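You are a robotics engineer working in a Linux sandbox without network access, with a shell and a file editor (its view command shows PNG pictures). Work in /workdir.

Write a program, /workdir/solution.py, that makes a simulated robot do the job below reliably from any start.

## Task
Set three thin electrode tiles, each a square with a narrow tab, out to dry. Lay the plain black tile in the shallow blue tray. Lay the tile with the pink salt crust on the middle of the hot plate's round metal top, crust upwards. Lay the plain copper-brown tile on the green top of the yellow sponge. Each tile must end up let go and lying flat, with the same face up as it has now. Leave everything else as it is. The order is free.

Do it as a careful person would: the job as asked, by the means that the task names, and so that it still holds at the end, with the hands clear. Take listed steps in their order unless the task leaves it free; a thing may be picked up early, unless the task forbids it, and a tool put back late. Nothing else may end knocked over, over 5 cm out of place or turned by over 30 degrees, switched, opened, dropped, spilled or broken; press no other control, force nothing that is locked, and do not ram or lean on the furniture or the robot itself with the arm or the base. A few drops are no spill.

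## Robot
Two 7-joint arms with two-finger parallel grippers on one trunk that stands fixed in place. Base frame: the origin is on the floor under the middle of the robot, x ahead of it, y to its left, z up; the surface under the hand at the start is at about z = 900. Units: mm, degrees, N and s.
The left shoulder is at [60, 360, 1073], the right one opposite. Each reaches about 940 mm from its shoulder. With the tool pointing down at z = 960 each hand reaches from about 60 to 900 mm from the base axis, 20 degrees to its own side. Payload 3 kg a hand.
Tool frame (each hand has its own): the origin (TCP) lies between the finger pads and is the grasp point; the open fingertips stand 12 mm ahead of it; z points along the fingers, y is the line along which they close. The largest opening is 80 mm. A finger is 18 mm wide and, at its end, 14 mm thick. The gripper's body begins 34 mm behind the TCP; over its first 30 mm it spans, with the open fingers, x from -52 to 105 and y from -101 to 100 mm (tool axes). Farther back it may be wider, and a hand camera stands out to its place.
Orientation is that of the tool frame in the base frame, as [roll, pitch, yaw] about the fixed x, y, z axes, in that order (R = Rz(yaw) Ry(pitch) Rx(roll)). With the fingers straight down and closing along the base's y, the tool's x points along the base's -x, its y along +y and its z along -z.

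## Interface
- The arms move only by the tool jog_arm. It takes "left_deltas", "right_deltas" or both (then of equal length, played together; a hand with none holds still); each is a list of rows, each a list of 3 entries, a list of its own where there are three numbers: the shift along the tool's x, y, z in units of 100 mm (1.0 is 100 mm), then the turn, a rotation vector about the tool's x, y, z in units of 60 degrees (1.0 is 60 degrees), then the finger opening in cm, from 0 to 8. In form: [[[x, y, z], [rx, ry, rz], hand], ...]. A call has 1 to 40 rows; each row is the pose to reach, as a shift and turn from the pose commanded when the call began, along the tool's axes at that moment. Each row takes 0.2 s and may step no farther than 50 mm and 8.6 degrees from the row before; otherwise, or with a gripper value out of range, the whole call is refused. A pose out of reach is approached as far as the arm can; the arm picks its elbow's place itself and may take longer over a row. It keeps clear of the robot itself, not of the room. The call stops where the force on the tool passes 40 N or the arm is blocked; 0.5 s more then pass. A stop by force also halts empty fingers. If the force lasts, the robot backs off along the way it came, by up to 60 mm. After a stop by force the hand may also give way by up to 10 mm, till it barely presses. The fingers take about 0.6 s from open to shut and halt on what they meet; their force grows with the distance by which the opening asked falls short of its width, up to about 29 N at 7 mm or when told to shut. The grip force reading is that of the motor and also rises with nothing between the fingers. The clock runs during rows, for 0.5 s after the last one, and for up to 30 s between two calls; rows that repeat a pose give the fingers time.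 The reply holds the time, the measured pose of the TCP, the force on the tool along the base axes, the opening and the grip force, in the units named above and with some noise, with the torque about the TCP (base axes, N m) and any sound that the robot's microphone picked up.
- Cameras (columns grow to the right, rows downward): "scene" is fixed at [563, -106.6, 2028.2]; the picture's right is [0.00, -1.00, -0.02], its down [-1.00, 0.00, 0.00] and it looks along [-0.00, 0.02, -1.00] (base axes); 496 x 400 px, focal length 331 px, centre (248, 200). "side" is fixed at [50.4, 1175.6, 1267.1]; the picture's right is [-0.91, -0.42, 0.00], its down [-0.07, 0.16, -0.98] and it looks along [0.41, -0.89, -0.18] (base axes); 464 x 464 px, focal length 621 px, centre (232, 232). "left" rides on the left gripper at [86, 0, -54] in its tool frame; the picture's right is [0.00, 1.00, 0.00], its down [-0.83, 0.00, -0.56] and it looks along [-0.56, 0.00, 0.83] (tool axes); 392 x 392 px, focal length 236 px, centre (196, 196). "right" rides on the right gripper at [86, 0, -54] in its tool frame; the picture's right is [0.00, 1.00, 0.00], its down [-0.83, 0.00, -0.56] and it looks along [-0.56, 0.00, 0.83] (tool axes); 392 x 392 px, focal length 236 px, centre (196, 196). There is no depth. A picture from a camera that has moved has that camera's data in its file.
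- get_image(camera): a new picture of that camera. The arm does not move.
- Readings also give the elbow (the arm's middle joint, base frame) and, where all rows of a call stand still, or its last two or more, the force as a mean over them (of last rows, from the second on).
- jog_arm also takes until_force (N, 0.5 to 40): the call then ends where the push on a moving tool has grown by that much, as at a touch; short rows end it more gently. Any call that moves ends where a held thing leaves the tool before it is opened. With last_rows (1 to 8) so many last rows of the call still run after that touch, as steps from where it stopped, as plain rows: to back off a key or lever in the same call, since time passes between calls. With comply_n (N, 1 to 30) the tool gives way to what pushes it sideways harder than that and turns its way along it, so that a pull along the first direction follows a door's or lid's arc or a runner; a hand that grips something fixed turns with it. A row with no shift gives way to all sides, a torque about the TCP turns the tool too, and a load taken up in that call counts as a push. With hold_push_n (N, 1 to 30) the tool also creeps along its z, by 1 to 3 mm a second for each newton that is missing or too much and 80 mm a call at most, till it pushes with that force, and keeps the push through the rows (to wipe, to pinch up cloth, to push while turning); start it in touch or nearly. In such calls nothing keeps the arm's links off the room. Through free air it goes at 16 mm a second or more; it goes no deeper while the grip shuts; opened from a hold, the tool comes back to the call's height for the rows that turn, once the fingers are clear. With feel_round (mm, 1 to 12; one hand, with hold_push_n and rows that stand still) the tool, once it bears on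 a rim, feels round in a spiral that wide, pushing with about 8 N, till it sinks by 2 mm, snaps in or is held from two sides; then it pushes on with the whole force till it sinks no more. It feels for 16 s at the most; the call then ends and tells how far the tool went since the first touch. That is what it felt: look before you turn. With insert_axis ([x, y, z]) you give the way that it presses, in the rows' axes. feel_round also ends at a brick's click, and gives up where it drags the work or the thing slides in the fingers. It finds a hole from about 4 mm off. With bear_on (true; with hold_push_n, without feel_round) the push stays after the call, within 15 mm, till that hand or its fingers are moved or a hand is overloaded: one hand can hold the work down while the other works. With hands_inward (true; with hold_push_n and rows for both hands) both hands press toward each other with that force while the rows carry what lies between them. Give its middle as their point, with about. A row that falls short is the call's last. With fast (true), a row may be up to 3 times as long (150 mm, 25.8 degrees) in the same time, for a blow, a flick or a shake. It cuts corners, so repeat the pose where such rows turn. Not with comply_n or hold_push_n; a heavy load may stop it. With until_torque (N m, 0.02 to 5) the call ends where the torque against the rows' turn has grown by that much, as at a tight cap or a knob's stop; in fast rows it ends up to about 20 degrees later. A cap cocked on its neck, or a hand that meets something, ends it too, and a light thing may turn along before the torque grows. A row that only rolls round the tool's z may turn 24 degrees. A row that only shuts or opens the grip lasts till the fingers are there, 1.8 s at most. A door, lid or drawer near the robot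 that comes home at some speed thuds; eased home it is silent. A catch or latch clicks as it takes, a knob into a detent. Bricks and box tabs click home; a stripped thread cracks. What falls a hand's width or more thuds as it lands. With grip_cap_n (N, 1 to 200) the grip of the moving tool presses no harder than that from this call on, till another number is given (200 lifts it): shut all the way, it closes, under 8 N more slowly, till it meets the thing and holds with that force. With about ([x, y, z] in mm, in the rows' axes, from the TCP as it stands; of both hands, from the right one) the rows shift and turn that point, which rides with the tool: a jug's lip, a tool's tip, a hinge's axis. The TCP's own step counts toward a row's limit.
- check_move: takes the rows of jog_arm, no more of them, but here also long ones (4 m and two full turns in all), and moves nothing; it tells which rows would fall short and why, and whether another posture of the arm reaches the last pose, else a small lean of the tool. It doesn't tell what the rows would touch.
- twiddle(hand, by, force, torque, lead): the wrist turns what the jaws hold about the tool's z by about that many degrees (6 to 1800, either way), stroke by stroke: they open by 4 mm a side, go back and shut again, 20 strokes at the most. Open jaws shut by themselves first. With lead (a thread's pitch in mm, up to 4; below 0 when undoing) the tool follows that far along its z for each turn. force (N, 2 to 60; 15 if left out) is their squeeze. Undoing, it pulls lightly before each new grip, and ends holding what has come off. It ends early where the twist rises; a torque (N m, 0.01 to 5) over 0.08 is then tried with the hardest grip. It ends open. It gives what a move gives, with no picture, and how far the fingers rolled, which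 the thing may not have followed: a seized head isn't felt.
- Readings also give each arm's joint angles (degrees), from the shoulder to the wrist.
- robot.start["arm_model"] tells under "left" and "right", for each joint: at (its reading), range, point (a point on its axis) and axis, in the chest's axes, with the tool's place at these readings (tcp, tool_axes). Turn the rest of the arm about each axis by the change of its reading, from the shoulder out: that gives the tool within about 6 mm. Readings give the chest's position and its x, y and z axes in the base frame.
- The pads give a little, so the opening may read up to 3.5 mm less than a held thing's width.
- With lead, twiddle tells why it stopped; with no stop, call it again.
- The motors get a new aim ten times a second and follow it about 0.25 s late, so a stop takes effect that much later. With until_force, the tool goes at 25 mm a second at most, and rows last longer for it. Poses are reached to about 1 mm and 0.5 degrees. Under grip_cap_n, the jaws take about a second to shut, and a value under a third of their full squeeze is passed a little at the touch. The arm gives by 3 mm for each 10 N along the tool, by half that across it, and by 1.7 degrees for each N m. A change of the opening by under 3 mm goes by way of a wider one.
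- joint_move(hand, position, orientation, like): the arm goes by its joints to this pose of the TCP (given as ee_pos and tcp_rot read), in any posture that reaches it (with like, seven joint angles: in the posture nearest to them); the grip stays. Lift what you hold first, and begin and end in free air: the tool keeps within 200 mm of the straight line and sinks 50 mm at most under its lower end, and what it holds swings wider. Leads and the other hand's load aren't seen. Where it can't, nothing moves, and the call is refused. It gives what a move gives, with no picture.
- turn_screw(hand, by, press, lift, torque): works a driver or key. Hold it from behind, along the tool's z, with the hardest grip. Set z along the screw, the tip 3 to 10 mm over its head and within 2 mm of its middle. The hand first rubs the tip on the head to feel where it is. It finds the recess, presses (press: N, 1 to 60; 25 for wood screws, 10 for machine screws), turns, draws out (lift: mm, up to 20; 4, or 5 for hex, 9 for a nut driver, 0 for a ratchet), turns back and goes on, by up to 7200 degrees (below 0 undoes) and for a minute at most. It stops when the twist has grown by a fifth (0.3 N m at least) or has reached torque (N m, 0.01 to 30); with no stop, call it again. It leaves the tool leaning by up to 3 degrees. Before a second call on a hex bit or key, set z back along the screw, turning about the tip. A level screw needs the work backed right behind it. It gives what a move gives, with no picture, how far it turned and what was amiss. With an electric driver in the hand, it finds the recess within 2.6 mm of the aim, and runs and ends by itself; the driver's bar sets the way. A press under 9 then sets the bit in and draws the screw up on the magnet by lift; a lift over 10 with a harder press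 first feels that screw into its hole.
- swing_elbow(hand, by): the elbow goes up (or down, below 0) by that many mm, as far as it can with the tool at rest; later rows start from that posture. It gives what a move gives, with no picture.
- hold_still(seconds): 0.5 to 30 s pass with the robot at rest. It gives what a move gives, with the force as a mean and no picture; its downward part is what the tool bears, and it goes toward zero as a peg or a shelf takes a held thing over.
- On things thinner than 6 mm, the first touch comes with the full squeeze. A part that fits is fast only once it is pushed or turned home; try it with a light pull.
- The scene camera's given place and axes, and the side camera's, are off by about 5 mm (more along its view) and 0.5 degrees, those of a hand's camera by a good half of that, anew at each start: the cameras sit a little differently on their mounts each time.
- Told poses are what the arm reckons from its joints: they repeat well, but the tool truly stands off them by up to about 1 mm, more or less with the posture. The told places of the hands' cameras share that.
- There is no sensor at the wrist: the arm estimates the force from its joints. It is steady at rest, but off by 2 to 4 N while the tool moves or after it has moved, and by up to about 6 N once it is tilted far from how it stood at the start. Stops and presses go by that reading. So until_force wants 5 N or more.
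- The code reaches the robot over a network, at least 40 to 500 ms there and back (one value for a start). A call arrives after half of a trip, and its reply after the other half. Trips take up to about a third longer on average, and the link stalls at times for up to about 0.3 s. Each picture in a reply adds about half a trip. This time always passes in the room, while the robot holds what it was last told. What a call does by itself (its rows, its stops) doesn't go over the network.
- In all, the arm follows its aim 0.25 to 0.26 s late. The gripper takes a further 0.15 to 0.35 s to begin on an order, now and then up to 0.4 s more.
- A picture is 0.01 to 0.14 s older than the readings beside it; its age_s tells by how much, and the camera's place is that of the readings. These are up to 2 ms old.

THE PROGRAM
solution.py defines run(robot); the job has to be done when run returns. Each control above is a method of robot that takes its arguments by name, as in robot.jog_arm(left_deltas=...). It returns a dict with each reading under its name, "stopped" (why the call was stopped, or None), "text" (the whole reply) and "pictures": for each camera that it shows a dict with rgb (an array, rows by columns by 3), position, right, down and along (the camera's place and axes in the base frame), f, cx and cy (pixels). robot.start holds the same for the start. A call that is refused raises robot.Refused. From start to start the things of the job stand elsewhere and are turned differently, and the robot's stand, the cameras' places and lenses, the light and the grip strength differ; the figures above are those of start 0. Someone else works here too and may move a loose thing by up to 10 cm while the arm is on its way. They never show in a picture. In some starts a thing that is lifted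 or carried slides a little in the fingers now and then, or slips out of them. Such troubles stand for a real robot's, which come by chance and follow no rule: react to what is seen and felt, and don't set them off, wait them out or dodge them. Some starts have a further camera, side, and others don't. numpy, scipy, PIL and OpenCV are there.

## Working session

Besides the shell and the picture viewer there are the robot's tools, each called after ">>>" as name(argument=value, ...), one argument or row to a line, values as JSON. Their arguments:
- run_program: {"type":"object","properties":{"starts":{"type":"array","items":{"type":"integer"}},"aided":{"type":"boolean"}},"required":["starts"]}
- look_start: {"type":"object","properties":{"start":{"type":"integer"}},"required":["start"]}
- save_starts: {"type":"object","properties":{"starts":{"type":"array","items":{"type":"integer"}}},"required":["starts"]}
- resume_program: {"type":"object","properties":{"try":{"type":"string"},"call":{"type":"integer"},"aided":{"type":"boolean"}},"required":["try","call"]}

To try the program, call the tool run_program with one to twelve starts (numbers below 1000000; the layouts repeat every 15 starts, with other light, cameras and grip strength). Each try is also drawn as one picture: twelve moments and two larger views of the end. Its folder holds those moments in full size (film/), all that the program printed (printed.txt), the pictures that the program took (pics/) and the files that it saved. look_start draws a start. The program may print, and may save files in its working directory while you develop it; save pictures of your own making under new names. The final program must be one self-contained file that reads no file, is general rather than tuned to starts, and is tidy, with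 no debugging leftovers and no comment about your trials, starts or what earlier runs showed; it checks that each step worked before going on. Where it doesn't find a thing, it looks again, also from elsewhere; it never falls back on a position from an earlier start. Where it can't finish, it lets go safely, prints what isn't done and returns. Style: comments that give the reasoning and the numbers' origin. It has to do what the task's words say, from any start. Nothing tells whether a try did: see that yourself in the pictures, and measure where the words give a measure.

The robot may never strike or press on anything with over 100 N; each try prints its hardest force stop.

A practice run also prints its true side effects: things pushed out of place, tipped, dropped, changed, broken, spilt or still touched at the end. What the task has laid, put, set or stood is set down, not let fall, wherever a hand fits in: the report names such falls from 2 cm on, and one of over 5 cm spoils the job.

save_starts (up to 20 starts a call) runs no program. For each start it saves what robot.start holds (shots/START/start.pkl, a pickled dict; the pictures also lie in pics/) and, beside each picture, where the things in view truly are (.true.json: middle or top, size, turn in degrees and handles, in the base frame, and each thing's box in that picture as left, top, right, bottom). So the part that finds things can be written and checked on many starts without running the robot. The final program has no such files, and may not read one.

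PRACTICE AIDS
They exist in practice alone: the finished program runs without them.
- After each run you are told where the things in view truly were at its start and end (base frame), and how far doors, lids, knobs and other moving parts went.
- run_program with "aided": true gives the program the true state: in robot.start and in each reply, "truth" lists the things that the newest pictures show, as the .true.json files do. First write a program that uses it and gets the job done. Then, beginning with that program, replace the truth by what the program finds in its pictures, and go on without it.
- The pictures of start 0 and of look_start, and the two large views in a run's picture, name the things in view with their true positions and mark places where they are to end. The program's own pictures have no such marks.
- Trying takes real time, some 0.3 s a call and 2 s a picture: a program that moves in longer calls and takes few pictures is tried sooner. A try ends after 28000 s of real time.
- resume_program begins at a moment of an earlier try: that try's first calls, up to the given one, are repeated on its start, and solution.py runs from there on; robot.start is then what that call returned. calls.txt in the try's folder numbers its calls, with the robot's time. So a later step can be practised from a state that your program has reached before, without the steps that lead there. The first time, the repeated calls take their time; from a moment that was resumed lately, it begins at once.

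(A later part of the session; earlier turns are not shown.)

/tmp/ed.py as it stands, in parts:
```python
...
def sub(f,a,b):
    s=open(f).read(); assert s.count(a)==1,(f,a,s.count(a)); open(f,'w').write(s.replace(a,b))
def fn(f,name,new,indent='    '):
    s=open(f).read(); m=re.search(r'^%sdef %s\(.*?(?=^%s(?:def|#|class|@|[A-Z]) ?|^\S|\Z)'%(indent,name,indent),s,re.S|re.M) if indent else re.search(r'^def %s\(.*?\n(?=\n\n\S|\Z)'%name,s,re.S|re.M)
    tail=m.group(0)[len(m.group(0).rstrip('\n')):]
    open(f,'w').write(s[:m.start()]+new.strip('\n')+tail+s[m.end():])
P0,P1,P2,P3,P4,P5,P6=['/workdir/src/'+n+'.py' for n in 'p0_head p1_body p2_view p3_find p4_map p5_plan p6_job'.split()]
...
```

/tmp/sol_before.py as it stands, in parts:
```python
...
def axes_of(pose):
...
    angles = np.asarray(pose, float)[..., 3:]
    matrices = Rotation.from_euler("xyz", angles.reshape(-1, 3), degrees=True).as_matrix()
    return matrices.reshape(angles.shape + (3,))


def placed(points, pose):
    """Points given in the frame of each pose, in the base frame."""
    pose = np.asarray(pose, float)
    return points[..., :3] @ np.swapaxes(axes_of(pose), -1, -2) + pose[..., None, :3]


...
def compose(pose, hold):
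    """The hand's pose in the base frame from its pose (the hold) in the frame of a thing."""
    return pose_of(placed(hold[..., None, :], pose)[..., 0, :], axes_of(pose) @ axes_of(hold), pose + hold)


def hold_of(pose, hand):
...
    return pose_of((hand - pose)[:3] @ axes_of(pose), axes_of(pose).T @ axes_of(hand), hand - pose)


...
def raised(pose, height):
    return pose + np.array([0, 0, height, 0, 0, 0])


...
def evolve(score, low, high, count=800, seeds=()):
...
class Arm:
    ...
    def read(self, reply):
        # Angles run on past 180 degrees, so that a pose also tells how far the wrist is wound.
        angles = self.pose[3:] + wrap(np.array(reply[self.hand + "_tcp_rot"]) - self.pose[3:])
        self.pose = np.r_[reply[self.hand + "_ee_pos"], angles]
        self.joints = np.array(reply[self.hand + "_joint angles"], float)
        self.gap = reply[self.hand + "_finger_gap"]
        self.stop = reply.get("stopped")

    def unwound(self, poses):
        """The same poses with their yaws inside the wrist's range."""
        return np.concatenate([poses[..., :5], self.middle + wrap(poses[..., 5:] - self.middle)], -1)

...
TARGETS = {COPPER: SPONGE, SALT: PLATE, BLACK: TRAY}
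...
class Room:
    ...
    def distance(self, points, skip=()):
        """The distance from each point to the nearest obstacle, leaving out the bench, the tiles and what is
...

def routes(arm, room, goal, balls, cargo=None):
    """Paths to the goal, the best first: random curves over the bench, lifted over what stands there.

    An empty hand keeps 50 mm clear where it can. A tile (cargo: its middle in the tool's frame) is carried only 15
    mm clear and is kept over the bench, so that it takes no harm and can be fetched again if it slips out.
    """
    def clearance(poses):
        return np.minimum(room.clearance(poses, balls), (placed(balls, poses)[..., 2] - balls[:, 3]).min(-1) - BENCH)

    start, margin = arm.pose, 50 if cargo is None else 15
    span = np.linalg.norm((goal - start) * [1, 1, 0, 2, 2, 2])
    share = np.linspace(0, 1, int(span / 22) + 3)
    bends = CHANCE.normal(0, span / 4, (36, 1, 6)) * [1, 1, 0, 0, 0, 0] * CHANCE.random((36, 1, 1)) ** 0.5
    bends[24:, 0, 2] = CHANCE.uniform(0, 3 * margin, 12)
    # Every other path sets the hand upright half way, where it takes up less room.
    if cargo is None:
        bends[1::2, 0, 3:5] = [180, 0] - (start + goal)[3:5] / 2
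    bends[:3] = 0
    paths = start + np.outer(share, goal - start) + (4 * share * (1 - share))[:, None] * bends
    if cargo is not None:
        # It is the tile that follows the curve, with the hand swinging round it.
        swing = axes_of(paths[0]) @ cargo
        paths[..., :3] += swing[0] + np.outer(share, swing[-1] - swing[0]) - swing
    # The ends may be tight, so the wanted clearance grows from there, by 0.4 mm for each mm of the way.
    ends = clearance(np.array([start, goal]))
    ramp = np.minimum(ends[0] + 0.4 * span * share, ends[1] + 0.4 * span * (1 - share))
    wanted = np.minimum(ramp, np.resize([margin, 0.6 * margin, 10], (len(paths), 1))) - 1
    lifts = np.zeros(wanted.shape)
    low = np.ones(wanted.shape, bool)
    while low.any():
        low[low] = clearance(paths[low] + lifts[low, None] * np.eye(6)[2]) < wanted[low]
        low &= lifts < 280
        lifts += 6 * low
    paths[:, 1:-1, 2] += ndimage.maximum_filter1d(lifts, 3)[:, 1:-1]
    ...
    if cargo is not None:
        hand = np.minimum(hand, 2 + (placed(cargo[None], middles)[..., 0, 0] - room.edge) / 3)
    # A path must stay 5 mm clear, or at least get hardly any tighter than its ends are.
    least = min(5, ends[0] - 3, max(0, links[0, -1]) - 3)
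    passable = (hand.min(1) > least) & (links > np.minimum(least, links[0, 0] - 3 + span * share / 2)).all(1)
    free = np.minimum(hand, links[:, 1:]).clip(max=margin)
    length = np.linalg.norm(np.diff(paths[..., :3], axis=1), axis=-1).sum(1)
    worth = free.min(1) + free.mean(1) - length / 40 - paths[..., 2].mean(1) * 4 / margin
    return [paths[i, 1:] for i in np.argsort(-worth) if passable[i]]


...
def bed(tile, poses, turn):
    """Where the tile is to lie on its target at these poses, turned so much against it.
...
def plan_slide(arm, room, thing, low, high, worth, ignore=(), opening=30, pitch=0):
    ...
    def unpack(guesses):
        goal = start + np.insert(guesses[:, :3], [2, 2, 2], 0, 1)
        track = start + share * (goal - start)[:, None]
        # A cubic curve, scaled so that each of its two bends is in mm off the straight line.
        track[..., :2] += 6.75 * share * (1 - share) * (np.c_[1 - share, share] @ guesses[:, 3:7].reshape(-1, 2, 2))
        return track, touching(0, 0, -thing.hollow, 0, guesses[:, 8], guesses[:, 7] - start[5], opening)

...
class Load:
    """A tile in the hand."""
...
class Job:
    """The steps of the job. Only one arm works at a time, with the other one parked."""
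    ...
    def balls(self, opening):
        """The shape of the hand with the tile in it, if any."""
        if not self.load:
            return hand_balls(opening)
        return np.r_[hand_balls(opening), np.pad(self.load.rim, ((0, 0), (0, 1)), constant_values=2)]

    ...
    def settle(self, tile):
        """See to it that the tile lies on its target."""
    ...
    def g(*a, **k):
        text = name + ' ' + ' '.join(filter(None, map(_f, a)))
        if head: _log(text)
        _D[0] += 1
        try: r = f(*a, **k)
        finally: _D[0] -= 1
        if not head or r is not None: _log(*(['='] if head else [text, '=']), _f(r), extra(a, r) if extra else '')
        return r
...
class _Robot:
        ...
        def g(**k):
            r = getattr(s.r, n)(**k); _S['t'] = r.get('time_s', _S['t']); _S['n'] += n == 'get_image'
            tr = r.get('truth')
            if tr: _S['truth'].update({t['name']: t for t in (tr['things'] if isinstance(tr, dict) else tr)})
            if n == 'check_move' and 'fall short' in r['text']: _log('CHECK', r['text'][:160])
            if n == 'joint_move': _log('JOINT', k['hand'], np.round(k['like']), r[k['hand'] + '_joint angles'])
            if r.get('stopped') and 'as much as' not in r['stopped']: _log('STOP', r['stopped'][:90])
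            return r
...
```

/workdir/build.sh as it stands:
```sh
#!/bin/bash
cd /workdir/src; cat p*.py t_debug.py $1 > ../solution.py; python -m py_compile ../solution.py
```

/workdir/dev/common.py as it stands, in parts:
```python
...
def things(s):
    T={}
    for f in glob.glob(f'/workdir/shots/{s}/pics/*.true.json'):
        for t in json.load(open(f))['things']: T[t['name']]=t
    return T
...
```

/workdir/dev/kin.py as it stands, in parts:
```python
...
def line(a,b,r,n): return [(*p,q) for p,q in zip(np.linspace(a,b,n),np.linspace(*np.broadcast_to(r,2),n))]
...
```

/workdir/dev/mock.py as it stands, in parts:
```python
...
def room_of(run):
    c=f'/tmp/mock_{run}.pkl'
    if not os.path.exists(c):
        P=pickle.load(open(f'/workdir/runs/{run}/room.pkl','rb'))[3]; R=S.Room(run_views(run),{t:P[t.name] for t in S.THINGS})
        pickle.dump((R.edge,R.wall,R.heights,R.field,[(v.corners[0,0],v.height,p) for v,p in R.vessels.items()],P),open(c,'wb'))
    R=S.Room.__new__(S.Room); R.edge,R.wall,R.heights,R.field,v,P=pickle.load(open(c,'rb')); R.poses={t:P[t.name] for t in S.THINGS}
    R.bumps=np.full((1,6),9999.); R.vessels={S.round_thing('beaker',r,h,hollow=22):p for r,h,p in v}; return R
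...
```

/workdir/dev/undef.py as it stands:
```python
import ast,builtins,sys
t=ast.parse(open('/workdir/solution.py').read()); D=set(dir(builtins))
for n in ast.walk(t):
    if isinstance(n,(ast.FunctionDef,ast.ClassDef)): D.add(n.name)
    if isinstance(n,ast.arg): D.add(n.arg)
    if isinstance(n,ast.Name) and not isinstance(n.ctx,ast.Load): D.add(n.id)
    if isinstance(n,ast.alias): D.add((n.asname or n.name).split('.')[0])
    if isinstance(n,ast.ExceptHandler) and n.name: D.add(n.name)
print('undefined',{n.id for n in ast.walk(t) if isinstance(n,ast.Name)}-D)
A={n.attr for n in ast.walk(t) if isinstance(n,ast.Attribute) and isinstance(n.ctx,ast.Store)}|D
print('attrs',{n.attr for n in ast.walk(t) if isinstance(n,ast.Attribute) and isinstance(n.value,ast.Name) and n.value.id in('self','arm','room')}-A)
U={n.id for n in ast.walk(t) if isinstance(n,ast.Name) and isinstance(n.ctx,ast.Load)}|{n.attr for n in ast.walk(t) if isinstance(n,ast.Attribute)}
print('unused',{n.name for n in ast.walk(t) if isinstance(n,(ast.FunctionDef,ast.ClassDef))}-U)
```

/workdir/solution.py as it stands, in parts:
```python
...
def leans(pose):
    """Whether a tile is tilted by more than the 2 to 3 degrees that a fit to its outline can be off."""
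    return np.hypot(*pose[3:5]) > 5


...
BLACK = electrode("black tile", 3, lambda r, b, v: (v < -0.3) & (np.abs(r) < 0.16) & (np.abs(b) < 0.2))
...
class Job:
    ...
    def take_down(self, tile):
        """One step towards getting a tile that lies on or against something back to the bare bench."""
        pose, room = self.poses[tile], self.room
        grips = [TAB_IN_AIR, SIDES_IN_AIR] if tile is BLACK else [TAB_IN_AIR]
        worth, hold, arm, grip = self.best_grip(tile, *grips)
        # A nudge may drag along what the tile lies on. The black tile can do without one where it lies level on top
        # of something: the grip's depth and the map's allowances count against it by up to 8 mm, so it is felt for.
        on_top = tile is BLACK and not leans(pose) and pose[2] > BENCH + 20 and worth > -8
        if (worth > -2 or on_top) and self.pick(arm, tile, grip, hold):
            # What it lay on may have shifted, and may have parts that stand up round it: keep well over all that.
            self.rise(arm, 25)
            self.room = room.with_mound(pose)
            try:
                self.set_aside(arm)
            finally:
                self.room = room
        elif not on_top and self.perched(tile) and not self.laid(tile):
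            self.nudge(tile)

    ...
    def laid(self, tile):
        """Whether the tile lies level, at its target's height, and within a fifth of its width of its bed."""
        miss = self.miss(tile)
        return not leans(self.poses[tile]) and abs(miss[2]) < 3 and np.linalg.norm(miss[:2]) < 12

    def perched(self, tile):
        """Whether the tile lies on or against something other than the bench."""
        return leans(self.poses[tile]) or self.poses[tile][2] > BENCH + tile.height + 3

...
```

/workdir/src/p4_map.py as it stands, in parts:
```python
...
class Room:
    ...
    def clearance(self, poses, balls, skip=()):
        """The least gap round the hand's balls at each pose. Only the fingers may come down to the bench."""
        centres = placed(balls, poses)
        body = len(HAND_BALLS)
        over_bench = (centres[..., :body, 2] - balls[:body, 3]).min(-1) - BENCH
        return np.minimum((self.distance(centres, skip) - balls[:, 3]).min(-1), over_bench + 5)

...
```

```bash
cd /workdir; cp solution.py /tmp/sol_before.py; cp -r src src_v6; cat > /tmp/e5.py <<'E'
exec(open('/tmp/ed.py').read())
sub(P5,'''def routes(arm, room, goal, balls, cargo=None):''','''def bulge(share, bends):
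    """Offsets (x, y) along cubic curves, scaled so that each of their two bends is in mm off the straight line."""
    return 6.75 * share * (1 - share) * (np.c_[1 - share, share] @ bends.reshape(-1, 2, 2))


def toll_for_slips(room, tracks):
    """The length of each track (x, y) along which a tile, 50 mm round its middle, is not over the bare bench."""
    below = room.distance(np.insert(tracks, 2, BENCH + 8, -1))
    risk = (1 - np.minimum(below, tracks[..., 0] - room.edge) / 50).clip(0, 1)
    return (np.linalg.norm(np.diff(tracks, axis=1), axis=-1) * risk[:, 1:]).sum(1)


def detour(room, line, share):
    """Offsets from a line that take a tile round things; a mm over them counts as five."""
    def score(bends):
        tracks = line + bulge(share, bends)
        return -np.linalg.norm(np.diff(tracks, axis=1), axis=-1).sum(1) - 4 * toll_for_slips(room, tracks)

    return bulge(share, evolve(score, [-180] * 4, [180] * 4, 300)[0])


def routes(arm, room, goal, balls, cargo=None):''')
sub(P5,'''        paths[..., :3] += swing[0] + np.outer(share, swing[-1] - swing[0]) - swing
''','''        paths[..., :3] += swing[0] + np.outer(share, swing[-1] - swing[0]) - swing
        offsets = detour(room, (paths[0, :, :3] + swing)[:, :2], share[:, None])
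        paths[3:12, :, :2] = paths[0, :, :2] + np.repeat([1, 0.85, 0.7], 3)[:, None, None] * offsets
''')
sub(P5,'''    return [paths[i, 1:] for i in np.argsort(-worth) if passable[i]]''','''    if cargo is not None:
        worth -= toll_for_slips(room, (paths[..., :3] + swing)[..., :2]) / 20
    return [paths[i, 1:] for i in np.argsort(-worth) if passable[i]]''')
sub(P5,'''        # A cubic curve, scaled so that each of its two bends is in mm off the straight line.
        track[..., :2] += 6.75 * share * (1 - share) * (np.c_[1 - share, share] @ guesses[:, 3:7].reshape(-1, 2, 2))
''','''        track[..., :2] += bulge(share, guesses[:, 3:7])
''')
sub(P5,'''    mm clear and is kept over the bench, so that it takes no harm and can be fetched again if it slips out.''','''    mm clear and is kept over the bare bench, so that it takes no harm and can be fetched again if it slips out.''')
E
python /tmp/e5.py; ./build.sh; cat > dev/t_route.py <<'E'
from mock import *
import importlib.util
sp=importlib.util.spec_from_file_location('old','/tmp/sol_before.py'); O=importlib.util.module_from_spec(sp); sys.modules['old']=O; sp.loader.exec_module(O)
class N(M):
    def pick(s,arm,t,g,h):
        pose=s.poses[t]; hand=arm.unwound(S.compose(pose,h)); rim=S.placed(t.outline[::4]*[1,1,0,0],pose)
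        s.load=S.Load(arm,t,g,S.hold_of(pose,hand),(rim-hand[:3])@S.axes_of(hand)); arm.pose=S.raised(hand,16); s.g=g; return True
    set_aside=S.Job.set_aside
    def lay(s,arm): s.log.append('direct'); s.release(arm)
    def travel(s,arm,goal,opening=None):
        h=s.load.hold; cargo=-h[:3]@S.axes_of(h); B=s.balls(s.g.width)
        for name,f in (('old',O.routes),('new',S.routes)):
            t=time.time(); p=f(arm,s.room,goal,B,cargo)
            if not p: s.log.append(name+' none'); continue
            p=p[0]; c=S.placed(cargo[None],p)[:,0]; L=np.linalg.norm(np.diff(p[:,:3],axis=0),axis=1).sum(); w=c-off(s.n)
            on=((abs(w[:,0]-685)<55)&(abs(w[:,1]+40)<55)).mean()*L
            D=(world.sdf(S.placed(B,p[1:-1]),s.n,('table','sbeaker') if s.vessel_slide else ('table',))-B[:,3]).min()
            s.log.append('| %s L%.0f cell%.0f z%.0f true%.0f %.1fs'%(name,L,on,c[:,2].max()-900,D,time.time()-t))
        return True
    def lower(s,*a): return 0
    def release(s,arm): s.load=None; s.poses[S.BLACK]=S.bed(S.BLACK,s.poses[S.TRAY],0)
for run in sys.argv[1:]:
    n=int(run.split('start')[1]); R=room_of(run); j=N(R,n); p=R.poses[S.BLACK]
    for t in (S.COPPER,S.SALT): R.poses[t]=S.bed(t,R.poses[S.TARGETS[t]],0)
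    try: j.settle(S.BLACK)
    except S.Stuck as e: j.log.append('STUCK')
    print(n%15,(p-np.r_[off(n),0,0,0])[:2],*j.log,flush=True)
E
cd dev; nproc; R=$(for l in $(seq 0 14); do ls -d ../runs/0{1[4-9],2[0-8]}_start* | while read d; do n=${d##*start}; [ $((n%15)) = $l ] && [ -f $d/views.pkl ] && echo ${d##*/}; done | tail -1; done); echo $R; echo $R | xargs -n4 -P4 timeout 550 python t_route.py 2>&1 | cut -c1-170
```

```text
2
027_start60 027_start61 026_start2 024_start3 026_start4 027_start65 027_start66 026_start7 024_start8 023_start39 020_start40 023_start41 024_start12 026_start13 027_start74
8 [851.7 -24.6] direct
12 [817.9 -18.4] | old L319 cell0 z37 true14 0.7s | new L348 cell0 z55 true12 0.7s
0 [821.9 -95.9] | old L306 cell57 z67 true18 0.8s | new L309 cell58 z67 true18 0.8s
4 [833.9 -76. ] | old L435 cell40 z61 true19 0.6s | new L428 cell0 z37 true15 0.7s
9 [797.3 -43.1] | old L310 cell124 z61 true14 0.6s | new L433 cell0 z103 true16 0.4s
13 [849.2   7.6] | old L360 cell85 z61 true19 0.4s | new L383 cell68 z61 true19 0.7s
5 [803.1 -90. ] | old L337 cell37 z67 true19 0.6s | new L375 cell0 z67 true19 0.7s
10 [830.6   7.4] direct
11 [801.1 -70.7] | old L289 cell124 z62 true17 0.3s | new L299 cell107 z76 true16 0.2s
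1 [1003.6 -159.6] ar4/2 ar13/14 | old L571 cell102 z118 true16 0.6s | new L617 cell0 z121 true11 0.7s
2 [804.2  -8.1] | old L325 cell0 z43 true9 0.2s | new L320 cell0 z31 true21 0.3s
3 [799.6 -86.5] | old L278 cell93 z61 true16 0.2s | new L424 cell0 z61 true15 0.2s
14 [1046.7   91.6] V21 al3/5 al15/16 | old L358 cell75 z61 true18 0.2s | new L381 cell100 z62 true14 0.3s
6 [1049.1   17.5] V26 ar22/22 ar25/25 | old L463 cell81 z109 true18 0.3s | new L549 cell0 z139 true8 0.3s
7 [ 737.7 -194. ] | old L347 cell0 z110 true22 0.2s | new L271 cell0 z109 true24 0.2s
```

```bash
cd /workdir; cat > /tmp/e6.py <<'E'
exec(open('/tmp/ed.py').read())
fn(P5,'detour','''
def detour(room, path, line, balls):
    """Offsets from a straight path that take the tile on this line round things.

    A mm of the way counts as five over them, and one more for every 5 mm that the hand lacks of being 15 mm clear.
    """
    share = np.linspace(0, 1, len(path))[:, None]

    def score(bends):
        offsets = bulge(share, bends)
        steps = np.linalg.norm(np.diff(line + offsets, axis=1), axis=-1)
        lack = (15 - room.clearance(path + np.pad(offsets, ((0, 0), (0, 0), (0, 4))), balls)).clip(0)
        return -(steps * (1 + lack[:, 1:] / 5)).sum(1) - 4 * toll_for_slips(room, line + offsets)

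    return bulge(share, evolve(score, [-200] * 4, [200] * 4, 300)[0])
''','')
sub(P5,'''detour(room, (paths[0, :, :3] + swing)[:, :2], share[:, None])''','''detour(room, paths[0], (paths[0, :, :3] + swing)[:, :2], balls)''')
E
python /tmp/e6.py; ./build.sh; grep -n "def evolve" -A22 src/p0_head.py; cd dev;  echo 027_start60 027_start61 026_start2 024_start3 026_start4 027_start65 027_start66 026_start7 023_start39 023_start41 024_start12 026_start13 027_start74 | xargs -n7 -P2 timeout 550 python t_route.py 2>&1 | cut -c1-170
```

```text
108:def evolve(score, low, high, count=800, seeds=()):
109-    """The point between low and high with the best score, and that score.
110-
111-    Clearance among clutter has many local peaks, so the search begins with random guesses all over. The best ones
112-    then breed for 20 rounds, in steps that shrink from 16 % to 1.4 % of the range.
113-    """
114-    low, high = np.array(low, float), np.array(high, float)
115-    guesses = np.array([*seeds, *CHANCE.uniform(low, high, (count, len(low)))])
116-    # Batches of 300 keep the arrays inside the score small.
117-    values = np.concatenate([score(part) for part in np.array_split(guesses, count // 300)])
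118-    for fade in 0.88 ** np.arange(20):
119-        best = np.argsort(-values)[:int(2 + count / 40 * fade ** 1.3)]
120-        guesses, values = guesses[best], values[best]
121-        shape = (len(best), int(8 / fade ** 0.7), len(low))
122-        steps = CHANCE.normal(0, 0.16 * fade, shape) * (CHANCE.random(shape) < max(0.3, 1.5 / len(low)))
123-        children = np.clip(guesses[:, None] + steps * (high - low), low, high)
124-        scores = score(children.reshape(-1, len(low))).reshape(shape[:2])
125-        better = scores.max(1) > values
126-        guesses[better] = children[better, scores[better].argmax(1)]
127-        values = np.maximum(values, scores.max(1))
128-    return guesses[values.argmax()], values.max()
129-
130-
7 [ 737.7 -194. ] | old L334 cell28 z85 true12 0.2s | new L276 cell0 z103 true19 0.6s
0 [821.9 -95.9] | old L306 cell57 z67 true18 0.1s | new L309 cell58 z67 true18 0.7s
9 [797.3 -43.1] | old L340 cell136 z61 true12 0.2s | new L422 cell0 z103 true18 0.8s
11 [801.1 -70.7] | old L321 cell115 z81 true17 0.1s | new L280 cell100 z67 true19 0.7s
12 [817.9 -18.4] | old L280 cell0 z61 true17 0.1s | new L318 cell0 z49 true15 0.8s
13 [849.2   7.6] | old L332 cell59 z65 true16 0.2s | new L443 cell0 z61 true14 0.9s
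1 [1003.6 -159.6] ar4/2 ar13/14 | old L571 cell102 z118 true16 0.3s | new L606 cell0 z118 true10 1.5s
2 [804.2  -8.1] | old L325 cell0 z43 true9 0.1s | new L334 cell0 z31 true20 0.7s
3 [799.6 -86.5] | old L278 cell93 z61 true16 0.2s | new L451 cell0 z55 true14 0.8s
4 [833.9 -76. ] | old L430 cell0 z49 true14 0.2s | new L438 cell0 z31 true18 1.1s
5 [803.1 -90. ] | old L341 cell38 z67 true19 0.2s | new L378 cell0 z67 true15 0.9s
14 [1046.7   91.6] V21 al8/12 al20/22 al25/27 | old L388 cell102 z61 true18 0.2s | new L370 cell97 z61 true18 1.0s
6 [1049.1   17.5] V26 ar21/21 | old L486 cell63 z118 true16 0.3s | new L583 cell0 z121 true10 1.2s
```

```bash
cd /workdir; cat > /tmp/e7.py <<'E'
exec(open('/tmp/ed.py').read())
sub(P6,'''        # A nudge may drag along what the tile lies on. The black tile can do without one where it lies level on top
        # of something: the grip's depth and the map's allowances count against it by up to 8 mm, so it is felt for.
        on_top = tile is BLACK and not leans(pose) and pose[2] > BENCH + 20 and worth > -8
''','''        # A nudge may drag along what the tile lies on. The black tile can do without one on top of something, but
        # there the grip's depth and the map's allowances count against it by up to 8 mm, so the grip is felt for.
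        on_top = tile is BLACK and pose[2] > BENCH + 20 and worth > -8
''')
sub(P6,'''        elif not on_top and self.perched(tile) and not self.laid(tile):''','''        elif (leans(pose) or not on_top) and self.perched(tile) and not self.laid(tile):''')
sub(P5,'''        offsets = detour(''','''        # Nine of the paths take the detour, in full or in part.
        offsets = detour(''')
E
python /tmp/e7.py; ./build.sh; python dev/undef.py; cat src/p*.py > solution.py; python -m py_compile solution.py; awk 'length>120' solution.py | wc -l; wc -l solution.py; grep -n -i "start [0-9]\|trial\|earlier run\|debug\|open(\|pickle\|truth" solution.py; sed -n 1,150p solution.py
```

```text
undefined set()
attrs set()
unused {'__getattr__'}
0
2007 solution.py
"""Lay three electrode tiles out to dry: black in the tray, salt on the hot plate, copper on the sponge.

1. Both hand cameras sweep over the bench. The pictures give the poses of the tiles and their targets, and a map of
   everything else, of which hands and forearms are then kept clear.
2. The copper and the salt tile are 1 mm thick, too thin to be pinched off the bench. A hand presses on each and
   slides it to the bench's front edge till its tab sticks out, and there the tab is gripped.
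3. The black tile is 3 mm thick and is gripped by its tab where it lies. Where the hand has no room for that, the
   tile is first dragged out with a fingertip or lifted out by its sides.
4. A tile is carried low, lowered onto its target and let go. New pictures tell whether it lies well; if it doesn't,
   or has slipped out on the way, it is fetched again from wherever it has got to.
5. A tray or a beaker that had to make way is put back.

Units are mm, degrees and N. A pose is [x, y, z, roll, pitch, yaw]. A thing's own frame lies in the middle of its top;
a tile's lies in the middle of its square, with x along the tab. A "hold" is the hand's pose in a thing's frame. The
"worth" of a plan is its least clearance in mm, less a little for its effort.
"""
from contextlib import suppress
from copy import copy
from dataclasses import dataclass
from itertools import combinations, product

import cv2
import numpy as np
from scipy import ndimage
from scipy.optimize import least_squares
from scipy.sparse.csgraph import dijkstra
from scipy.spatial import cKDTree
from scipy.spatial.transform import Rotation

BENCH = 900.0    # the height of the bench, as the robot's description gives it
HANDS = ("left", "right")
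CHANCE = np.random.default_rng(0)


# ---- Poses and searches --------------------------------------------------------------------------------------------

def unit(v):
    return v / np.linalg.norm(v, axis=-1, keepdims=True)


def wrap(angle, period=360):
    return (angle + period / 2) % period - period / 2


def axes_of(pose):
    """Rotation matrices of poses."""
    angles = np.asarray(pose, float)[..., 3:]
    matrices = Rotation.from_euler("xyz", angles.reshape(-1, 3), degrees=True).as_matrix()
    return matrices.reshape(angles.shape + (3,))


def placed(points, pose):
    """Points given in the frame of each pose, in the base frame."""
    pose = np.asarray(pose, float)
    return points[..., :3] @ np.swapaxes(axes_of(pose), -1, -2) + pose[..., None, :3]


def pose_of(place, axes, rough):
    """Poses from places and rotation matrices, their angles within half a turn of the rough ones."""
    angles = Rotation.from_matrix(axes.reshape(-1, 3, 3)).as_euler("xyz", degrees=True).reshape(place.shape)
    return np.concatenate([place, rough[..., 3:] + wrap(angles - rough[..., 3:])], -1)


def compose(pose, hold):
    """The hand's pose in the base frame from its pose (the hold) in the frame of a thing."""
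    return pose_of(placed(hold[..., None, :], pose)[..., 0, :], axes_of(pose) @ axes_of(hold), pose + hold)


def hold_of(pose, hand):
    """The hand's pose in the frame of a thing that lies at this pose."""
    return pose_of((hand - pose)[:3] @ axes_of(pose), axes_of(pose).T @ axes_of(hand), hand - pose)


def held_at(hand, hold):
    """Where the thing is, given the hand's pose and the hold."""
    axes = axes_of(hand) @ axes_of(hold).T
    return pose_of(hand[:3] - axes @ hold[:3], axes, hand - hold)


def flat(x, y, z, yaw):
    return np.array([x, y, z, 0, 0, yaw], float)


def levelled(pose):
    return pose * [1, 1, 1, 0, 0, 1]


def leans(pose):
    """Whether a tile is tilted by more than the 2 to 3 degrees that a fit to its outline can be off."""
    return np.hypot(*pose[3:5]) > 5


def raised(pose, height):
    return pose + np.array([0, 0, height, 0, 0, 0])


def in_steps(path, shift, turn):
    """The poses along a path, at most so many mm and degrees apart; the first is left out."""
    poses = []
    for a, b in zip(path, path[1:]):
        roll, pitch, yaw = np.abs(b - a)[3:]
        # Roll and yaw add up where the tool is pitched.
        steps = max(1, np.linalg.norm((b - a)[:3]) / shift, np.hypot(roll + yaw, pitch) / turn)
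        poses.extend(np.linspace(a, b, int(np.ceil(steps)) + 1)[1:])
    return np.array(poses)


def evolve(score, low, high, count=800, seeds=()):
    """The point between low and high with the best score, and that score.

    Clearance among clutter has many local peaks, so the search begins with random guesses all over. The best ones
    then breed for 20 rounds, in steps that shrink from 16 % to 1.4 % of the range.
    """
    low, high = np.array(low, float), np.array(high, float)
    guesses = np.array([*seeds, *CHANCE.uniform(low, high, (count, len(low)))])
    # Batches of 300 keep the arrays inside the score small.
    values = np.concatenate([score(part) for part in np.array_split(guesses, count // 300)])
    for fade in 0.88 ** np.arange(20):
        best = np.argsort(-values)[:int(2 + count / 40 * fade ** 1.3)]
        guesses, values = guesses[best], values[best]
        shape = (len(best), int(8 / fade ** 0.7), len(low))
        steps = CHANCE.normal(0, 0.16 * fade, shape) * (CHANCE.random(shape) < max(0.3, 1.5 / len(low)))
        children = np.clip(guesses[:, None] + steps * (high - low), low, high)
        scores = score(children.reshape(-1, len(low))).reshape(shape[:2])
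        better = scores.max(1) > values
        guesses[better] = children[better, scores[better].argmax(1)]
        values = np.maximum(values, scores.max(1))
    return guesses[values.argmax()], values.max()


def spread(score, places, low, high, rounds):
    """The best score at each of many places; each place also tries what suits its neighbours."""
    low, high, count = np.array(low, float), np.array(high, float), len(places)
    neighbours = cKDTree(places).query(places, range(1, min(count, 13) + 1))[1]
    best, values = np.zeros((count, len(low))), np.full(count, -np.inf)
    for i in range(rounds):
        guesses = CHANCE.uniform(low, high, best.shape)
        # A dozen blind rounds come first, and every eighth stays blind, so that far peaks are still found.
        if i > 12 and i % 8:
            steps = CHANCE.normal(0, 0.25 * 0.03 ** (i / rounds), best.shape) * (CHANCE.random(best.shape) < 0.5)
            guesses = np.clip(best[CHANCE.permuted(neighbours, axis=1)[:, 0]] + steps * (high - low), low, high)
        scores = score(guesses)
        better = scores > values
        best[better], values[better] = guesses[better], scores[better]
    return best, values


# ---- The robot -----------------------------------------------------------------------------------------------------

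def ball_row(a, b, radius, count):
```

```bash
cd /workdir; cp -r src src_v7; sed -n '/^def bulge/,/^def viewpoints/p' solution.py; md5sum solution.py
```

```text
def bulge(share, bends):
    """Offsets (x, y) along cubic curves, scaled so that each of their two bends is in mm off the straight line."""
    return 6.75 * share * (1 - share) * (np.c_[1 - share, share] @ bends.reshape(-1, 2, 2))


def toll_for_slips(room, tracks):
    """The length of each track (x, y) along which a tile, 50 mm round its middle, is not over the bare bench."""
    below = room.distance(np.insert(tracks, 2, BENCH + 8, -1))
    risk = (1 - np.minimum(below, tracks[..., 0] - room.edge) / 50).clip(0, 1)
    return (np.linalg.norm(np.diff(tracks, axis=1), axis=-1) * risk[:, 1:]).sum(1)


def detour(room, path, line, balls):
    """Offsets from a straight path that take the tile on this line round things.

    A mm of the way counts as five over them, and one more for every 5 mm that the hand lacks of being 15 mm clear.
    """
    share = np.linspace(0, 1, len(path))[:, None]

    def score(bends):
        offsets = bulge(share, bends)
        steps = np.linalg.norm(np.diff(line + offsets, axis=1), axis=-1)
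        lack = (15 - room.clearance(path + np.pad(offsets, ((0, 0), (0, 0), (0, 4))), balls)).clip(0)
        return -(steps * (1 + lack[:, 1:] / 5)).sum(1) - 4 * toll_for_slips(room, line + offsets)

    return bulge(share, evolve(score, [-200] * 4, [200] * 4, 300)[0])


def routes(arm, room, goal, balls, cargo=None):
    """Paths to the goal, the best first: random curves over the bench, lifted over what stands there.

    An empty hand keeps 50 mm clear where it can. A tile (cargo: its middle in the tool's frame) is carried only 15
    mm clear and is kept over the bare bench, so that it takes no harm and can be fetched again if it slips out.
    """
    def clearance(poses):
        return np.minimum(room.clearance(poses, balls), (placed(balls, poses)[..., 2] - balls[:, 3]).min(-1) - BENCH)

    start, margin = arm.pose, 50 if cargo is None else 15
    span = np.linalg.norm((goal - start) * [1, 1, 0, 2, 2, 2])
    share = np.linspace(0, 1, int(span / 22) + 3)
    bends = CHANCE.normal(0, span / 4, (36, 1, 6)) * [1, 1, 0, 0, 0, 0] * CHANCE.random((36, 1, 1)) ** 0.5
    bends[24:, 0, 2] = CHANCE.uniform(0, 3 * margin, 12)
    # Every other path sets the hand upright half way, where it takes up less room.
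    if cargo is None:
        bends[1::2, 0, 3:5] = [180, 0] - (start + goal)[3:5] / 2
    bends[:3] = 0
    paths = start + np.outer(share, goal - start) + (4 * share * (1 - share))[:, None] * bends
    if cargo is not None:
        # It is the tile that follows the curve, with the hand swinging round it.
        swing = axes_of(paths[0]) @ cargo
        paths[..., :3] += swing[0] + np.outer(share, swing[-1] - swing[0]) - swing
        # Nine of the paths take the detour, in full or in part.
        offsets = detour(room, paths[0], (paths[0, :, :3] + swing)[:, :2], balls)
        paths[3:12, :, :2] = paths[0, :, :2] + np.repeat([1, 0.85, 0.7], 3)[:, None, None] * offsets
    # The ends may be tight, so the wanted clearance grows from there, by 0.4 mm for each mm of the way.
    ends = clearance(np.array([start, goal]))
    ramp = np.minimum(ends[0] + 0.4 * span * share, ends[1] + 0.4 * span * (1 - share))
    wanted = np.minimum(ramp, np.resize([margin, 0.6 * margin, 10], (len(paths), 1))) - 1
    lifts = np.zeros(wanted.shape)
    low = np.ones(wanted.shape, bool)
    while low.any():
        low[low] = clearance(paths[low] + lifts[low, None] * np.eye(6)[2]) < wanted[low]
        low &= lifts < 280
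        lifts += 6 * low
    paths[:, 1:-1, 2] += ndimage.maximum_filter1d(lifts, 3)[:, 1:-1]
    middles = (paths[:, 1:] + paths[:, :-1]) / 2
    hand = np.minimum(room.clearance(paths[:, 1:], balls), room.clearance(middles, balls))
    links = room_for(arm, room, paths, balls)
    if cargo is not None:
        hand = np.minimum(hand, 2 + (placed(cargo[None], middles)[..., 0, 0] - room.edge) / 3)
    # A path must stay 5 mm clear, or at least get hardly any tighter than its ends are.
    least = min(5, ends[0] - 3, max(0, links[0, -1]) - 3)
    passable = (hand.min(1) > least) & (links > np.minimum(least, links[0, 0] - 3 + span * share / 2)).all(1)
    free = np.minimum(hand, links[:, 1:]).clip(max=margin)
    length = np.linalg.norm(np.diff(paths[..., :3], axis=1), axis=-1).sum(1)
    worth = free.min(1) + free.mean(1) - length / 40 - paths[..., 2].mean(1) * 4 / margin
    if cargo is not None:
        worth -= toll_for_slips(room, (paths[..., :3] + swing)[..., :2]) / 20
    return [paths[i, 1:] for i in np.argsort(-worth) if passable[i]]


def viewpoints(arm, room, target, count, distance, balls):
538ba893d9ad2a39f2fc3fc4ca8d6242  solution.py
```

>>> run_program(
  starts=[69,73,76,78,81],
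)

```text
start 69: the program ran to its end; ended at 1014 s after 411 calls; force stops 1, the hardest at 40 N; side effects: none; picture: runs/032_start69/film.png
truly, at the start (base frame, mm): graphite electrode middle [695.0, -11.0, 901.0], turned -10.0 degrees; parts tray middle [446.0, 93.0, 911.0], turned -74.0 degrees; salt-crusted titanium electrode middle [577.0, 137.0, 900.0], turned -98.0 degrees; hot plate top [630.0, 450.0, 980.0], turned -90.0 degrees; copper electrode middle [352.0, -150.0, 900.0], turned 107.0 degrees; sponge middle [455.0, -452.0, 916.0]; meter probe middle [635.0, -274.0, 985.0], turned -90.0 degrees; red screw cap middle [550.0, -200.0, 971.0], turned -90.0 degrees; yellow screw cap middle [555.0, -125.0, 971.0], turned -90.0 degrees; white screw cap middle [540.0, -258.0, 971.0], turned -90.0 degrees; red buffer jar middle [550.0, -200.0, 937.0], turned -90.0 degrees; yellow buffer jar middle [555.0, -125.0, 937.0], turned -90.0 degrees; dial middle [750.0, -195.0, 948.0], turned to 0.0 degrees (shut 0.0, open 355.0); sample jar middle [540.0, -258.0, 937.0], turned -90.0 degrees; bench scale tare button middle [561.0, 226.0, 919.0], slid to -0.0 (shut 0.0, open 2.0); meter power key middle [595.0, -325.0, 934.0], slid to -0.0 (shut 0.0, open 2.0)
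truly, at the end (base frame, mm): graphite electrode middle [448.0, 92.0, 905.0], turned -164.0 degrees; parts tray middle [449.0, 95.0, 911.0], turned -73.0 degrees; salt-crusted titanium electrode middle [623.0, 451.0, 980.0], turned -104.0 degrees; hot plate top [630.0, 450.0, 980.0], turned -90.0 degrees; copper electrode middle [452.0, -428.0, 933.0], turned -173.0 degrees; sponge middle [455.0, -452.0, 916.0]; green test lead middle [486.0, -717.0, 1095.0]; green crocodile clip middle [388.0, -904.0, 1187.0], turned -90.0 degrees; pump direction switch middle [363.0, -845.0, 1039.0], turned to 0.0 degrees (shut -25.0, open 25.0); tube clamp lever middle [324.0, -835.0, 1010.0], turned to -0.0 degrees (shut 0.0, open 70.0); flow cell middle [350.0, -947.0, 1143.0], turned -90.0 degrees; pump speed knob middle [388.0, -916.0, 1041.0], turned to 135.0 degrees (shut 0.0, open 270.0); peristaltic pump middle [414.0, -870.0, 982.0], turned -73.0 degrees; green banana plug middle [577.0, -552.0, 1025.0], turned -90.0 degrees; yellow test lead middle [539.0, -877.0, 1087.0]; counter zero key middle [550.0, -592.0, 983.0], slid to -0.0 (shut 0.0, open 2.0)
truly, parts that move: dial turns from 0 (shut) to 355 (open) degrees: 0 at the start, 0 to 0 on the way, 0 at the end; bench scale tare button slides from 0 (shut) to 2 (open) mm: -0 at the start, -0 to -0 on the way, -0 at the end; meter power key slides from 0 (shut) to 2 (open) mm: -0 at the start, -0 to -0 on the way, -0 at the end; heat knob turns from 0 (shut) to 270 (open) degrees: 0 at the start, 0 to 0 on the way, 0 at the end; bath time knob turns from 0 (shut) to 270 (open) degrees: 0 at the start, 0 to 0 on the way, 0 at the end; bath start key slides from 0 (shut) to 2 (open) mm: -0 at the start, -0 to -0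 on the way, -0 at the end; current knob turns from 0 (shut) to 270 (open) degrees: 0 at the start, 0 to 0 on the way, 0 at the end; calibration key slides from 0 (shut) to 2 (open) mm: -0 at the start, -0 to -0 on the way, -0 at the end

start 73: the program ran to its end; ended at 849 s after 363 calls; force stops 0; side effects: none; picture: runs/032_start73/film.png
truly, at the start (base frame, mm): graphite electrode middle [796.0, -10.0, 901.0], turned -14.0 degrees; parts tray middle [496.0, 54.0, 911.0], turned -167.0 degrees; salt-crusted titanium electrode middle [627.0, 87.0, 900.0], turned -98.0 degrees; hot plate top [680.0, 400.0, 980.0], turned -90.0 degrees; copper electrode middle [517.0, -200.0, 900.0], turned -157.0 degrees; sponge middle [523.0, -425.0, 916.0]; yellow screw cap middle [605.0, -175.0, 971.0], turned -90.0 degrees; red screw cap middle [600.0, -250.0, 971.0], turned -90.0 degrees; white screw cap middle [590.0, -308.0, 971.0], turned -90.0 degrees; yellow buffer jar middle [605.0, -175.0, 937.0], turned -90.0 degrees; red buffer jar middle [600.0, -250.0, 937.0], turned -90.0 degrees; thumb nut middle [595.0, -80.0, 933.0], turned -90.0 degrees; sample jar middle [590.0, -308.0, 937.0], turned -90.0 degrees; bench scale tare button middle [611.0, 176.0, 919.0], slid to -0.0 (shut 0.0, open 2.0); meter probe middle [685.0, -324.0, 985.0], turned -90.0 degrees; thumb nut middle [595.0, 0.0, 933.0], turned -90.0 degrees
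truly, at the end (base frame, mm): graphite electrode middle [495.0, 54.0, 905.0], turned -77.0 degrees; parts tray middle [496.0, 53.0, 911.0], turned -167.0 degrees; salt-crusted titanium electrode middle [673.0, 403.0, 980.0], turned -97.0 degrees; hot plate top [680.0, 400.0, 980.0], turned -90.0 degrees; copper electrode middle [517.0, -431.0, 933.0], turned -47.0 degrees; sponge middle [523.0, -425.0, 916.0]; green test lead middle [536.0, -767.0, 1095.0]; tube clamp lever middle [374.0, -885.0, 1010.0], turned to -0.0 degrees (shut 0.0, open 70.0); flow cell middle [400.0, -997.0, 1143.0], turned -90.0 degrees; pump track shoe middle [384.0, -945.0, 995.0], slid to -0.0 (shut 0.0, open 6.0); pump speed knob middle [438.0, -966.0, 1041.0], turned to 135.0 degrees (shut 0.0, open 270.0); green banana plug middle [627.0, -602.0, 1025.0], turned -90.0 degrees
truly, parts that move: bench scale tare button slides from 0 (shut) to 2 (open) mm: -0 at the start, -0 to -0 on the way, -0 at the end; heat knob turns from 0 (shut) to 270 (open) degrees: 0 at the start, 0 to 0 on the way, 0 at the end; bath time knob turns from 0 (shut) to 270 (open) degrees: 0 at the start, 0 to 0 on the way, 0 at the end; bath start key slides from 0 (shut) to 2 (open) mm: -0 at the start, -0 to -0 on the way, -0 at the end; current knob turns from 0 (shut) to 270 (open) degrees: 0 at the start, 0 to 0 on the way, 0 at the end; calibration key slides from 0 (shut) to 2 (open) mm: -0 at the start, -0 to -0 on the way, -0 at the end; meter power key slides from 0 (shut) to 2 (open) mm: -0 at the start, -0 to -0 on the way, -0 at the end; supply power switch turns from -12 (shut) to 12 (open) degrees: -12 at the start, -12 to -12 on the way, -12 at the end

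start 76: the program ran to its end; ended at 1147 s after 501 calls; force stops 0; side effects: none; picture: runs/032_start76/film.png
truly, at the start (base frame, mm): graphite electrode middle [861.0, -142.0, 901.0], turned 164.0 degrees; parts tray middle [280.0, 220.0, 911.0], turned -23.0 degrees; salt-crusted titanium electrode middle [527.0, 88.0, 900.0], turned -98.0 degrees; hot plate top [580.0, 400.0, 980.0], turned -90.0 degrees; copper electrode middle [255.0, -199.0, 900.0], turned 72.0 degrees; sponge middle [345.0, -361.0, 916.0]; red screw cap middle [500.0, -250.0, 971.0], turned -90.0 degrees; white screw cap middle [490.0, -308.0, 971.0], turned -90.0 degrees; yellow screw cap middle [505.0, -175.0, 971.0], turned -90.0 degrees; meter probe middle [585.0, -324.0, 985.0], turned -90.0 degrees; bench scale tare button middle [511.0, 176.0, 919.0], slid to -0.0 (shut 0.0, open 2.0); red buffer jar middle [500.0, -250.0, 937.0], turned -90.0 degrees; sample jar middle [490.0, -308.0, 937.0], turned -90.0 degrees; bench scale middle [585.0, 225.0, 909.0], turned -90.0 degrees; heat knob middle [476.0, 360.0, 932.0], turned to 0.0 degrees (shut 0.0, open 270.0); yellow buffer jar middle [505.0, -175.0, 937.0], turned -90.0 degrees
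truly, at the end (base frame, mm): graphite electrode middle [279.0, 220.0, 905.0], turned 67.0 degrees; parts tray middle [279.0, 220.0, 911.0], turned -23.0 degrees; salt-crusted titanium electrode middle [573.0, 402.0, 980.0], turned -90.0 degrees; hot plate top [580.0, 400.0, 980.0], turned -90.0 degrees; copper electrode middle [353.0, -389.0, 932.0], turned 18.0 degrees; sponge middle [345.0, -361.0, 916.0]; green test lead middle [436.0, -767.0, 1095.0]; pump direction switch middle [313.0, -895.0, 1039.0], turned to 0.0 degrees (shut -25.0, open 25.0); tube clamp lever middle [274.0, -885.0, 1010.0], turned to -0.0 degrees (shut 0.0, open 70.0); green banana plug middle [527.0, -602.0, 1025.0], turned -90.0 degrees; yellow banana plug middle [545.0, -640.0, 1025.0], turned -90.0 degrees; counter zero key middle [500.0, -642.0, 983.0], slid to -0.0 (shut 0.0, open 2.0); flow cell middle [301.0, -997.0, 1143.0], turned -90.0 degrees; bath time knob middle [466.0, 575.0, 926.0], turned to 0.0 degrees (shut 0.0, open 270.0); current knob middle [491.0, -630.0, 936.0], turned to 0.0 degrees (shut 0.0, open 270.0); pump inlet tube middle [265.0, -872.0, 933.0]
truly, parts that move: bench scale tare button slides from 0 (shut) to 2 (open) mm: -0 at the start, -0 to -0 on the way, -0 at the end; heat knob turns from 0 (shut) to 270 (open) degrees: 0 at the start, 0 to 0 on the way, 0 at the end; bath time knob turns from 0 (shut) to 270 (open) degrees: 0 at the start, 0 to 0 on the way, 0 at the end; current knob turns from 0 (shut) to 270 (open) degrees: 0 at the start, 0 to 0 on the way, 0 at the end; bath start key slides from 0 (shut) to 2 (open) mm: -0 at the start, -0 to -0 on the way, -0 at the end; calibration key slides from 0 (shut) to 2 (open) mm: -0 at the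 start, -0 to -0 on the way, -0 at the end; meter power key slides from 0 (shut) to 2 (open) mm: -0 at the start, -0 to -0 on the way, -0 at the end; supply power switch turns from -12 (shut) to 12 (open) degrees: -12 at the start, -12 to -12 on the way, -12 at the end

start 78: the program ran to its end; ended at 691 s after 328 calls; force stops 0; side effects: none; picture: runs/032_start78/film.png
truly, at the start (base frame, mm): graphite electrode middle [799.0, -18.0, 901.0], turned -173.0 degrees; parts tray middle [433.0, 187.0, 911.0], turned 11.0 degrees; salt-crusted titanium electrode middle [677.0, 137.0, 900.0], turned -98.0 degrees; hot plate top [730.0, 450.0, 980.0], turned -90.0 degrees; copper electrode middle [563.0, -85.0, 900.0], turned -39.0 degrees; sponge middle [479.0, -435.0, 916.0]; white screw cap middle [640.0, -258.0, 971.0], turned -90.0 degrees; red screw cap middle [650.0, -200.0, 971.0], turned -90.0 degrees; yellow screw cap middle [655.0, -125.0, 971.0], turned -90.0 degrees; sample jar middle [640.0, -258.0, 937.0], turned -90.0 degrees; meter probe middle [735.0, -274.0, 985.0], turned -90.0 degrees; red buffer jar middle [650.0, -200.0, 937.0], turned -90.0 degrees; yellow buffer jar middle [655.0, -125.0, 937.0], turned -90.0 degrees; meter power key middle [695.0, -325.0, 934.0], slid to -0.0 (shut 0.0, open 2.0); bench scale tare button middle [661.0, 226.0, 919.0], slid to -0.0 (shut 0.0, open 2.0); calibration key middle [695.0, -375.0, 934.0], slid to -0.0 (shut 0.0, open 2.0)
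truly, at the end (base frame, mm): graphite electrode middle [431.0, 188.0, 905.0], turned 101.0 degrees; parts tray middle [433.0, 187.0, 911.0], turned 11.0 degrees; salt-crusted titanium electrode middle [725.0, 452.0, 980.0], turned -84.0 degrees; hot plate top [730.0, 450.0, 980.0], turned -90.0 degrees; copper electrode middle [474.0, -442.0, 933.0], turned -35.0 degrees; sponge middle [479.0, -435.0, 916.0]; tube clamp lever middle [424.0, -835.0, 1010.0], turned to -0.0 degrees (shut 0.0, open 70.0); green test lead middle [586.0, -717.0, 1095.0]; flow cell middle [450.0, -947.0, 1143.0], turned -90.0 degrees; pump track shoe middle [434.0, -895.0, 995.0], slid to -0.0 (shut 0.0, open 6.0); pump speed knob middle [488.0, -916.0, 1041.0], turned to 135.0 degrees (shut 0.0, open 270.0); pump rotor middle [437.0, -894.0, 962.0], turned to 0.0 degrees (shut 0.0, open 360.0)
truly, parts that move: meter power key slides from 0 (shut) to 2 (open) mm: -0 at the start, -0 to -0 on the way, -0 at the end; bench scale tare button slides from 0 (shut) to 2 (open) mm: -0 at the start, -0 to -0 on the way, -0 at the end; calibration key slides from 0 (shut) to 2 (open) mm: -0 at the start, -0 to -0 on the way, -0 at the end; heat knob turns from 0 (shut) to 270 (open) degrees: 0 at the start, 0 to 0 on the way, 0 at the end; bath time knob turns from 0 (shut) to 270 (open) degrees: 0 at the start, 0 to 0 on the way, 0 at the end; bath start key slides from 0 (shut) to 2 (open) mm: -0 at the start, -0 to -0 on the way, -0 at the end; supply power switch turns from -12 (shut) to 12 (open) degrees: -12 at the start, -12 to -12 on the way, -12 at the end; output key slides from 0 (shut) to 2 (open) mm: -0 at the start, -0 to -0 on the way, -0 at the end

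start 81: the program ran to its end; ended at 903 s after 410 calls; force stops 0; side effects: none; picture: runs/032_start81/film.png
truly, at the start (base frame, mm): graphite electrode middle [907.0, -99.0, 901.0], turned 29.0 degrees; parts tray middle [271.0, -14.0, 911.0], turned -5.0 degrees; salt-crusted titanium electrode middle [527.0, -13.0, 900.0], turned -98.0 degrees; hot plate top [580.0, 300.0, 980.0], turned -90.0 degrees; copper electrode middle [277.0, -228.0, 900.0], turned -161.0 degrees; sponge middle [347.0, -387.0, 916.0]; yellow screw cap middle [505.0, -275.0, 971.0], turned -90.0 degrees; red screw cap middle [500.0, -350.0, 971.0], turned -90.0 degrees; white screw cap middle [490.0, -408.0, 971.0], turned -90.0 degrees; yellow buffer jar middle [505.0, -275.0, 937.0], turned -90.0 degrees; red buffer jar middle [500.0, -350.0, 937.0], turned -90.0 degrees; meter probe middle [585.0, -424.0, 985.0], turned -90.0 degrees; sample jar middle [490.0, -408.0, 937.0], turned -90.0 degrees; thumb nut middle [495.0, -180.0, 933.0], turned -90.0 degrees; tube fitting middle [535.0, -190.0, 912.0], turned -90.0 degrees; thumb nut middle [575.0, -180.0, 933.0], turned -90.0 degrees
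truly, at the end (base frame, mm): graphite electrode middle [270.0, -13.0, 905.0], turned -94.0 degrees; parts tray middle [271.0, -15.0, 911.0], turned -4.0 degrees; salt-crusted titanium electrode middle [570.0, 302.0, 980.0], turned -89.0 degrees; hot plate top [580.0, 300.0, 980.0], turned -90.0 degrees; copper electrode middle [358.0, -410.0, 933.0], turned 34.0 degrees; sponge middle [347.0, -387.0, 916.0]; green test lead middle [436.0, -867.0, 1095.0]; green banana plug middle [527.0, -702.0, 1025.0], turned -90.0 degrees; yellow banana plug middle [545.0, -740.0, 1025.0], turned -90.0 degrees; counter zero key middle [500.0, -742.0, 983.0], slid to -0.0 (shut 0.0, open 2.0); supply power switch middle [497.0, -638.0, 935.0], turned to -12.0 degrees (shut -12.0, open 12.0); bath start key middle [475.0, 525.0, 928.0], slid to -0.0 (shut 0.0, open 2.0); current knob middle [491.0, -730.0, 936.0], turned to 0.0 degrees (shut 0.0, open 270.0); bath time knob middle [466.0, 475.0, 926.0], turned to 0.0 degrees (shut 0.0, open 270.0); white screw cap middle [490.0, -408.0, 971.0], turned -90.0 degrees
truly, parts that move: heat knob turns from 0 (shut) to 270 (open) degrees: 0 at the start, 0 to 0 on the way, 0 at the end; bench scale tare button slides from 0 (shut) to 2 (open) mm: -0 at the start, -0 to -0 on the way, -0 at the end; bath time knob turns from 0 (shut) to 270 (open) degrees: 0 at the start, 0 to 0 on the way, 0 at the end; bath start key slides from 0 (shut) to 2 (open) mm: -0 at the start, -0 to -0 on the way, -0 at the end; current knob turns from 0 (shut) to 270 (open) degrees: 0 at the start, 0 to 0 on the way, 0 at the end; meter power key slides from 0 (shut) to 2 (open) mm: -0 at the start, -0 to -0 on the way, -0 at the end; calibration key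 slides from 0 (shut) to 2 (open) mm: -0 at the start, -0 to -0 on the way, -0 at the end; supply power switch turns from -12 (shut) to 12 (open) degrees: -12 at the start, -12 to -12 on the way, -12 at the end
```

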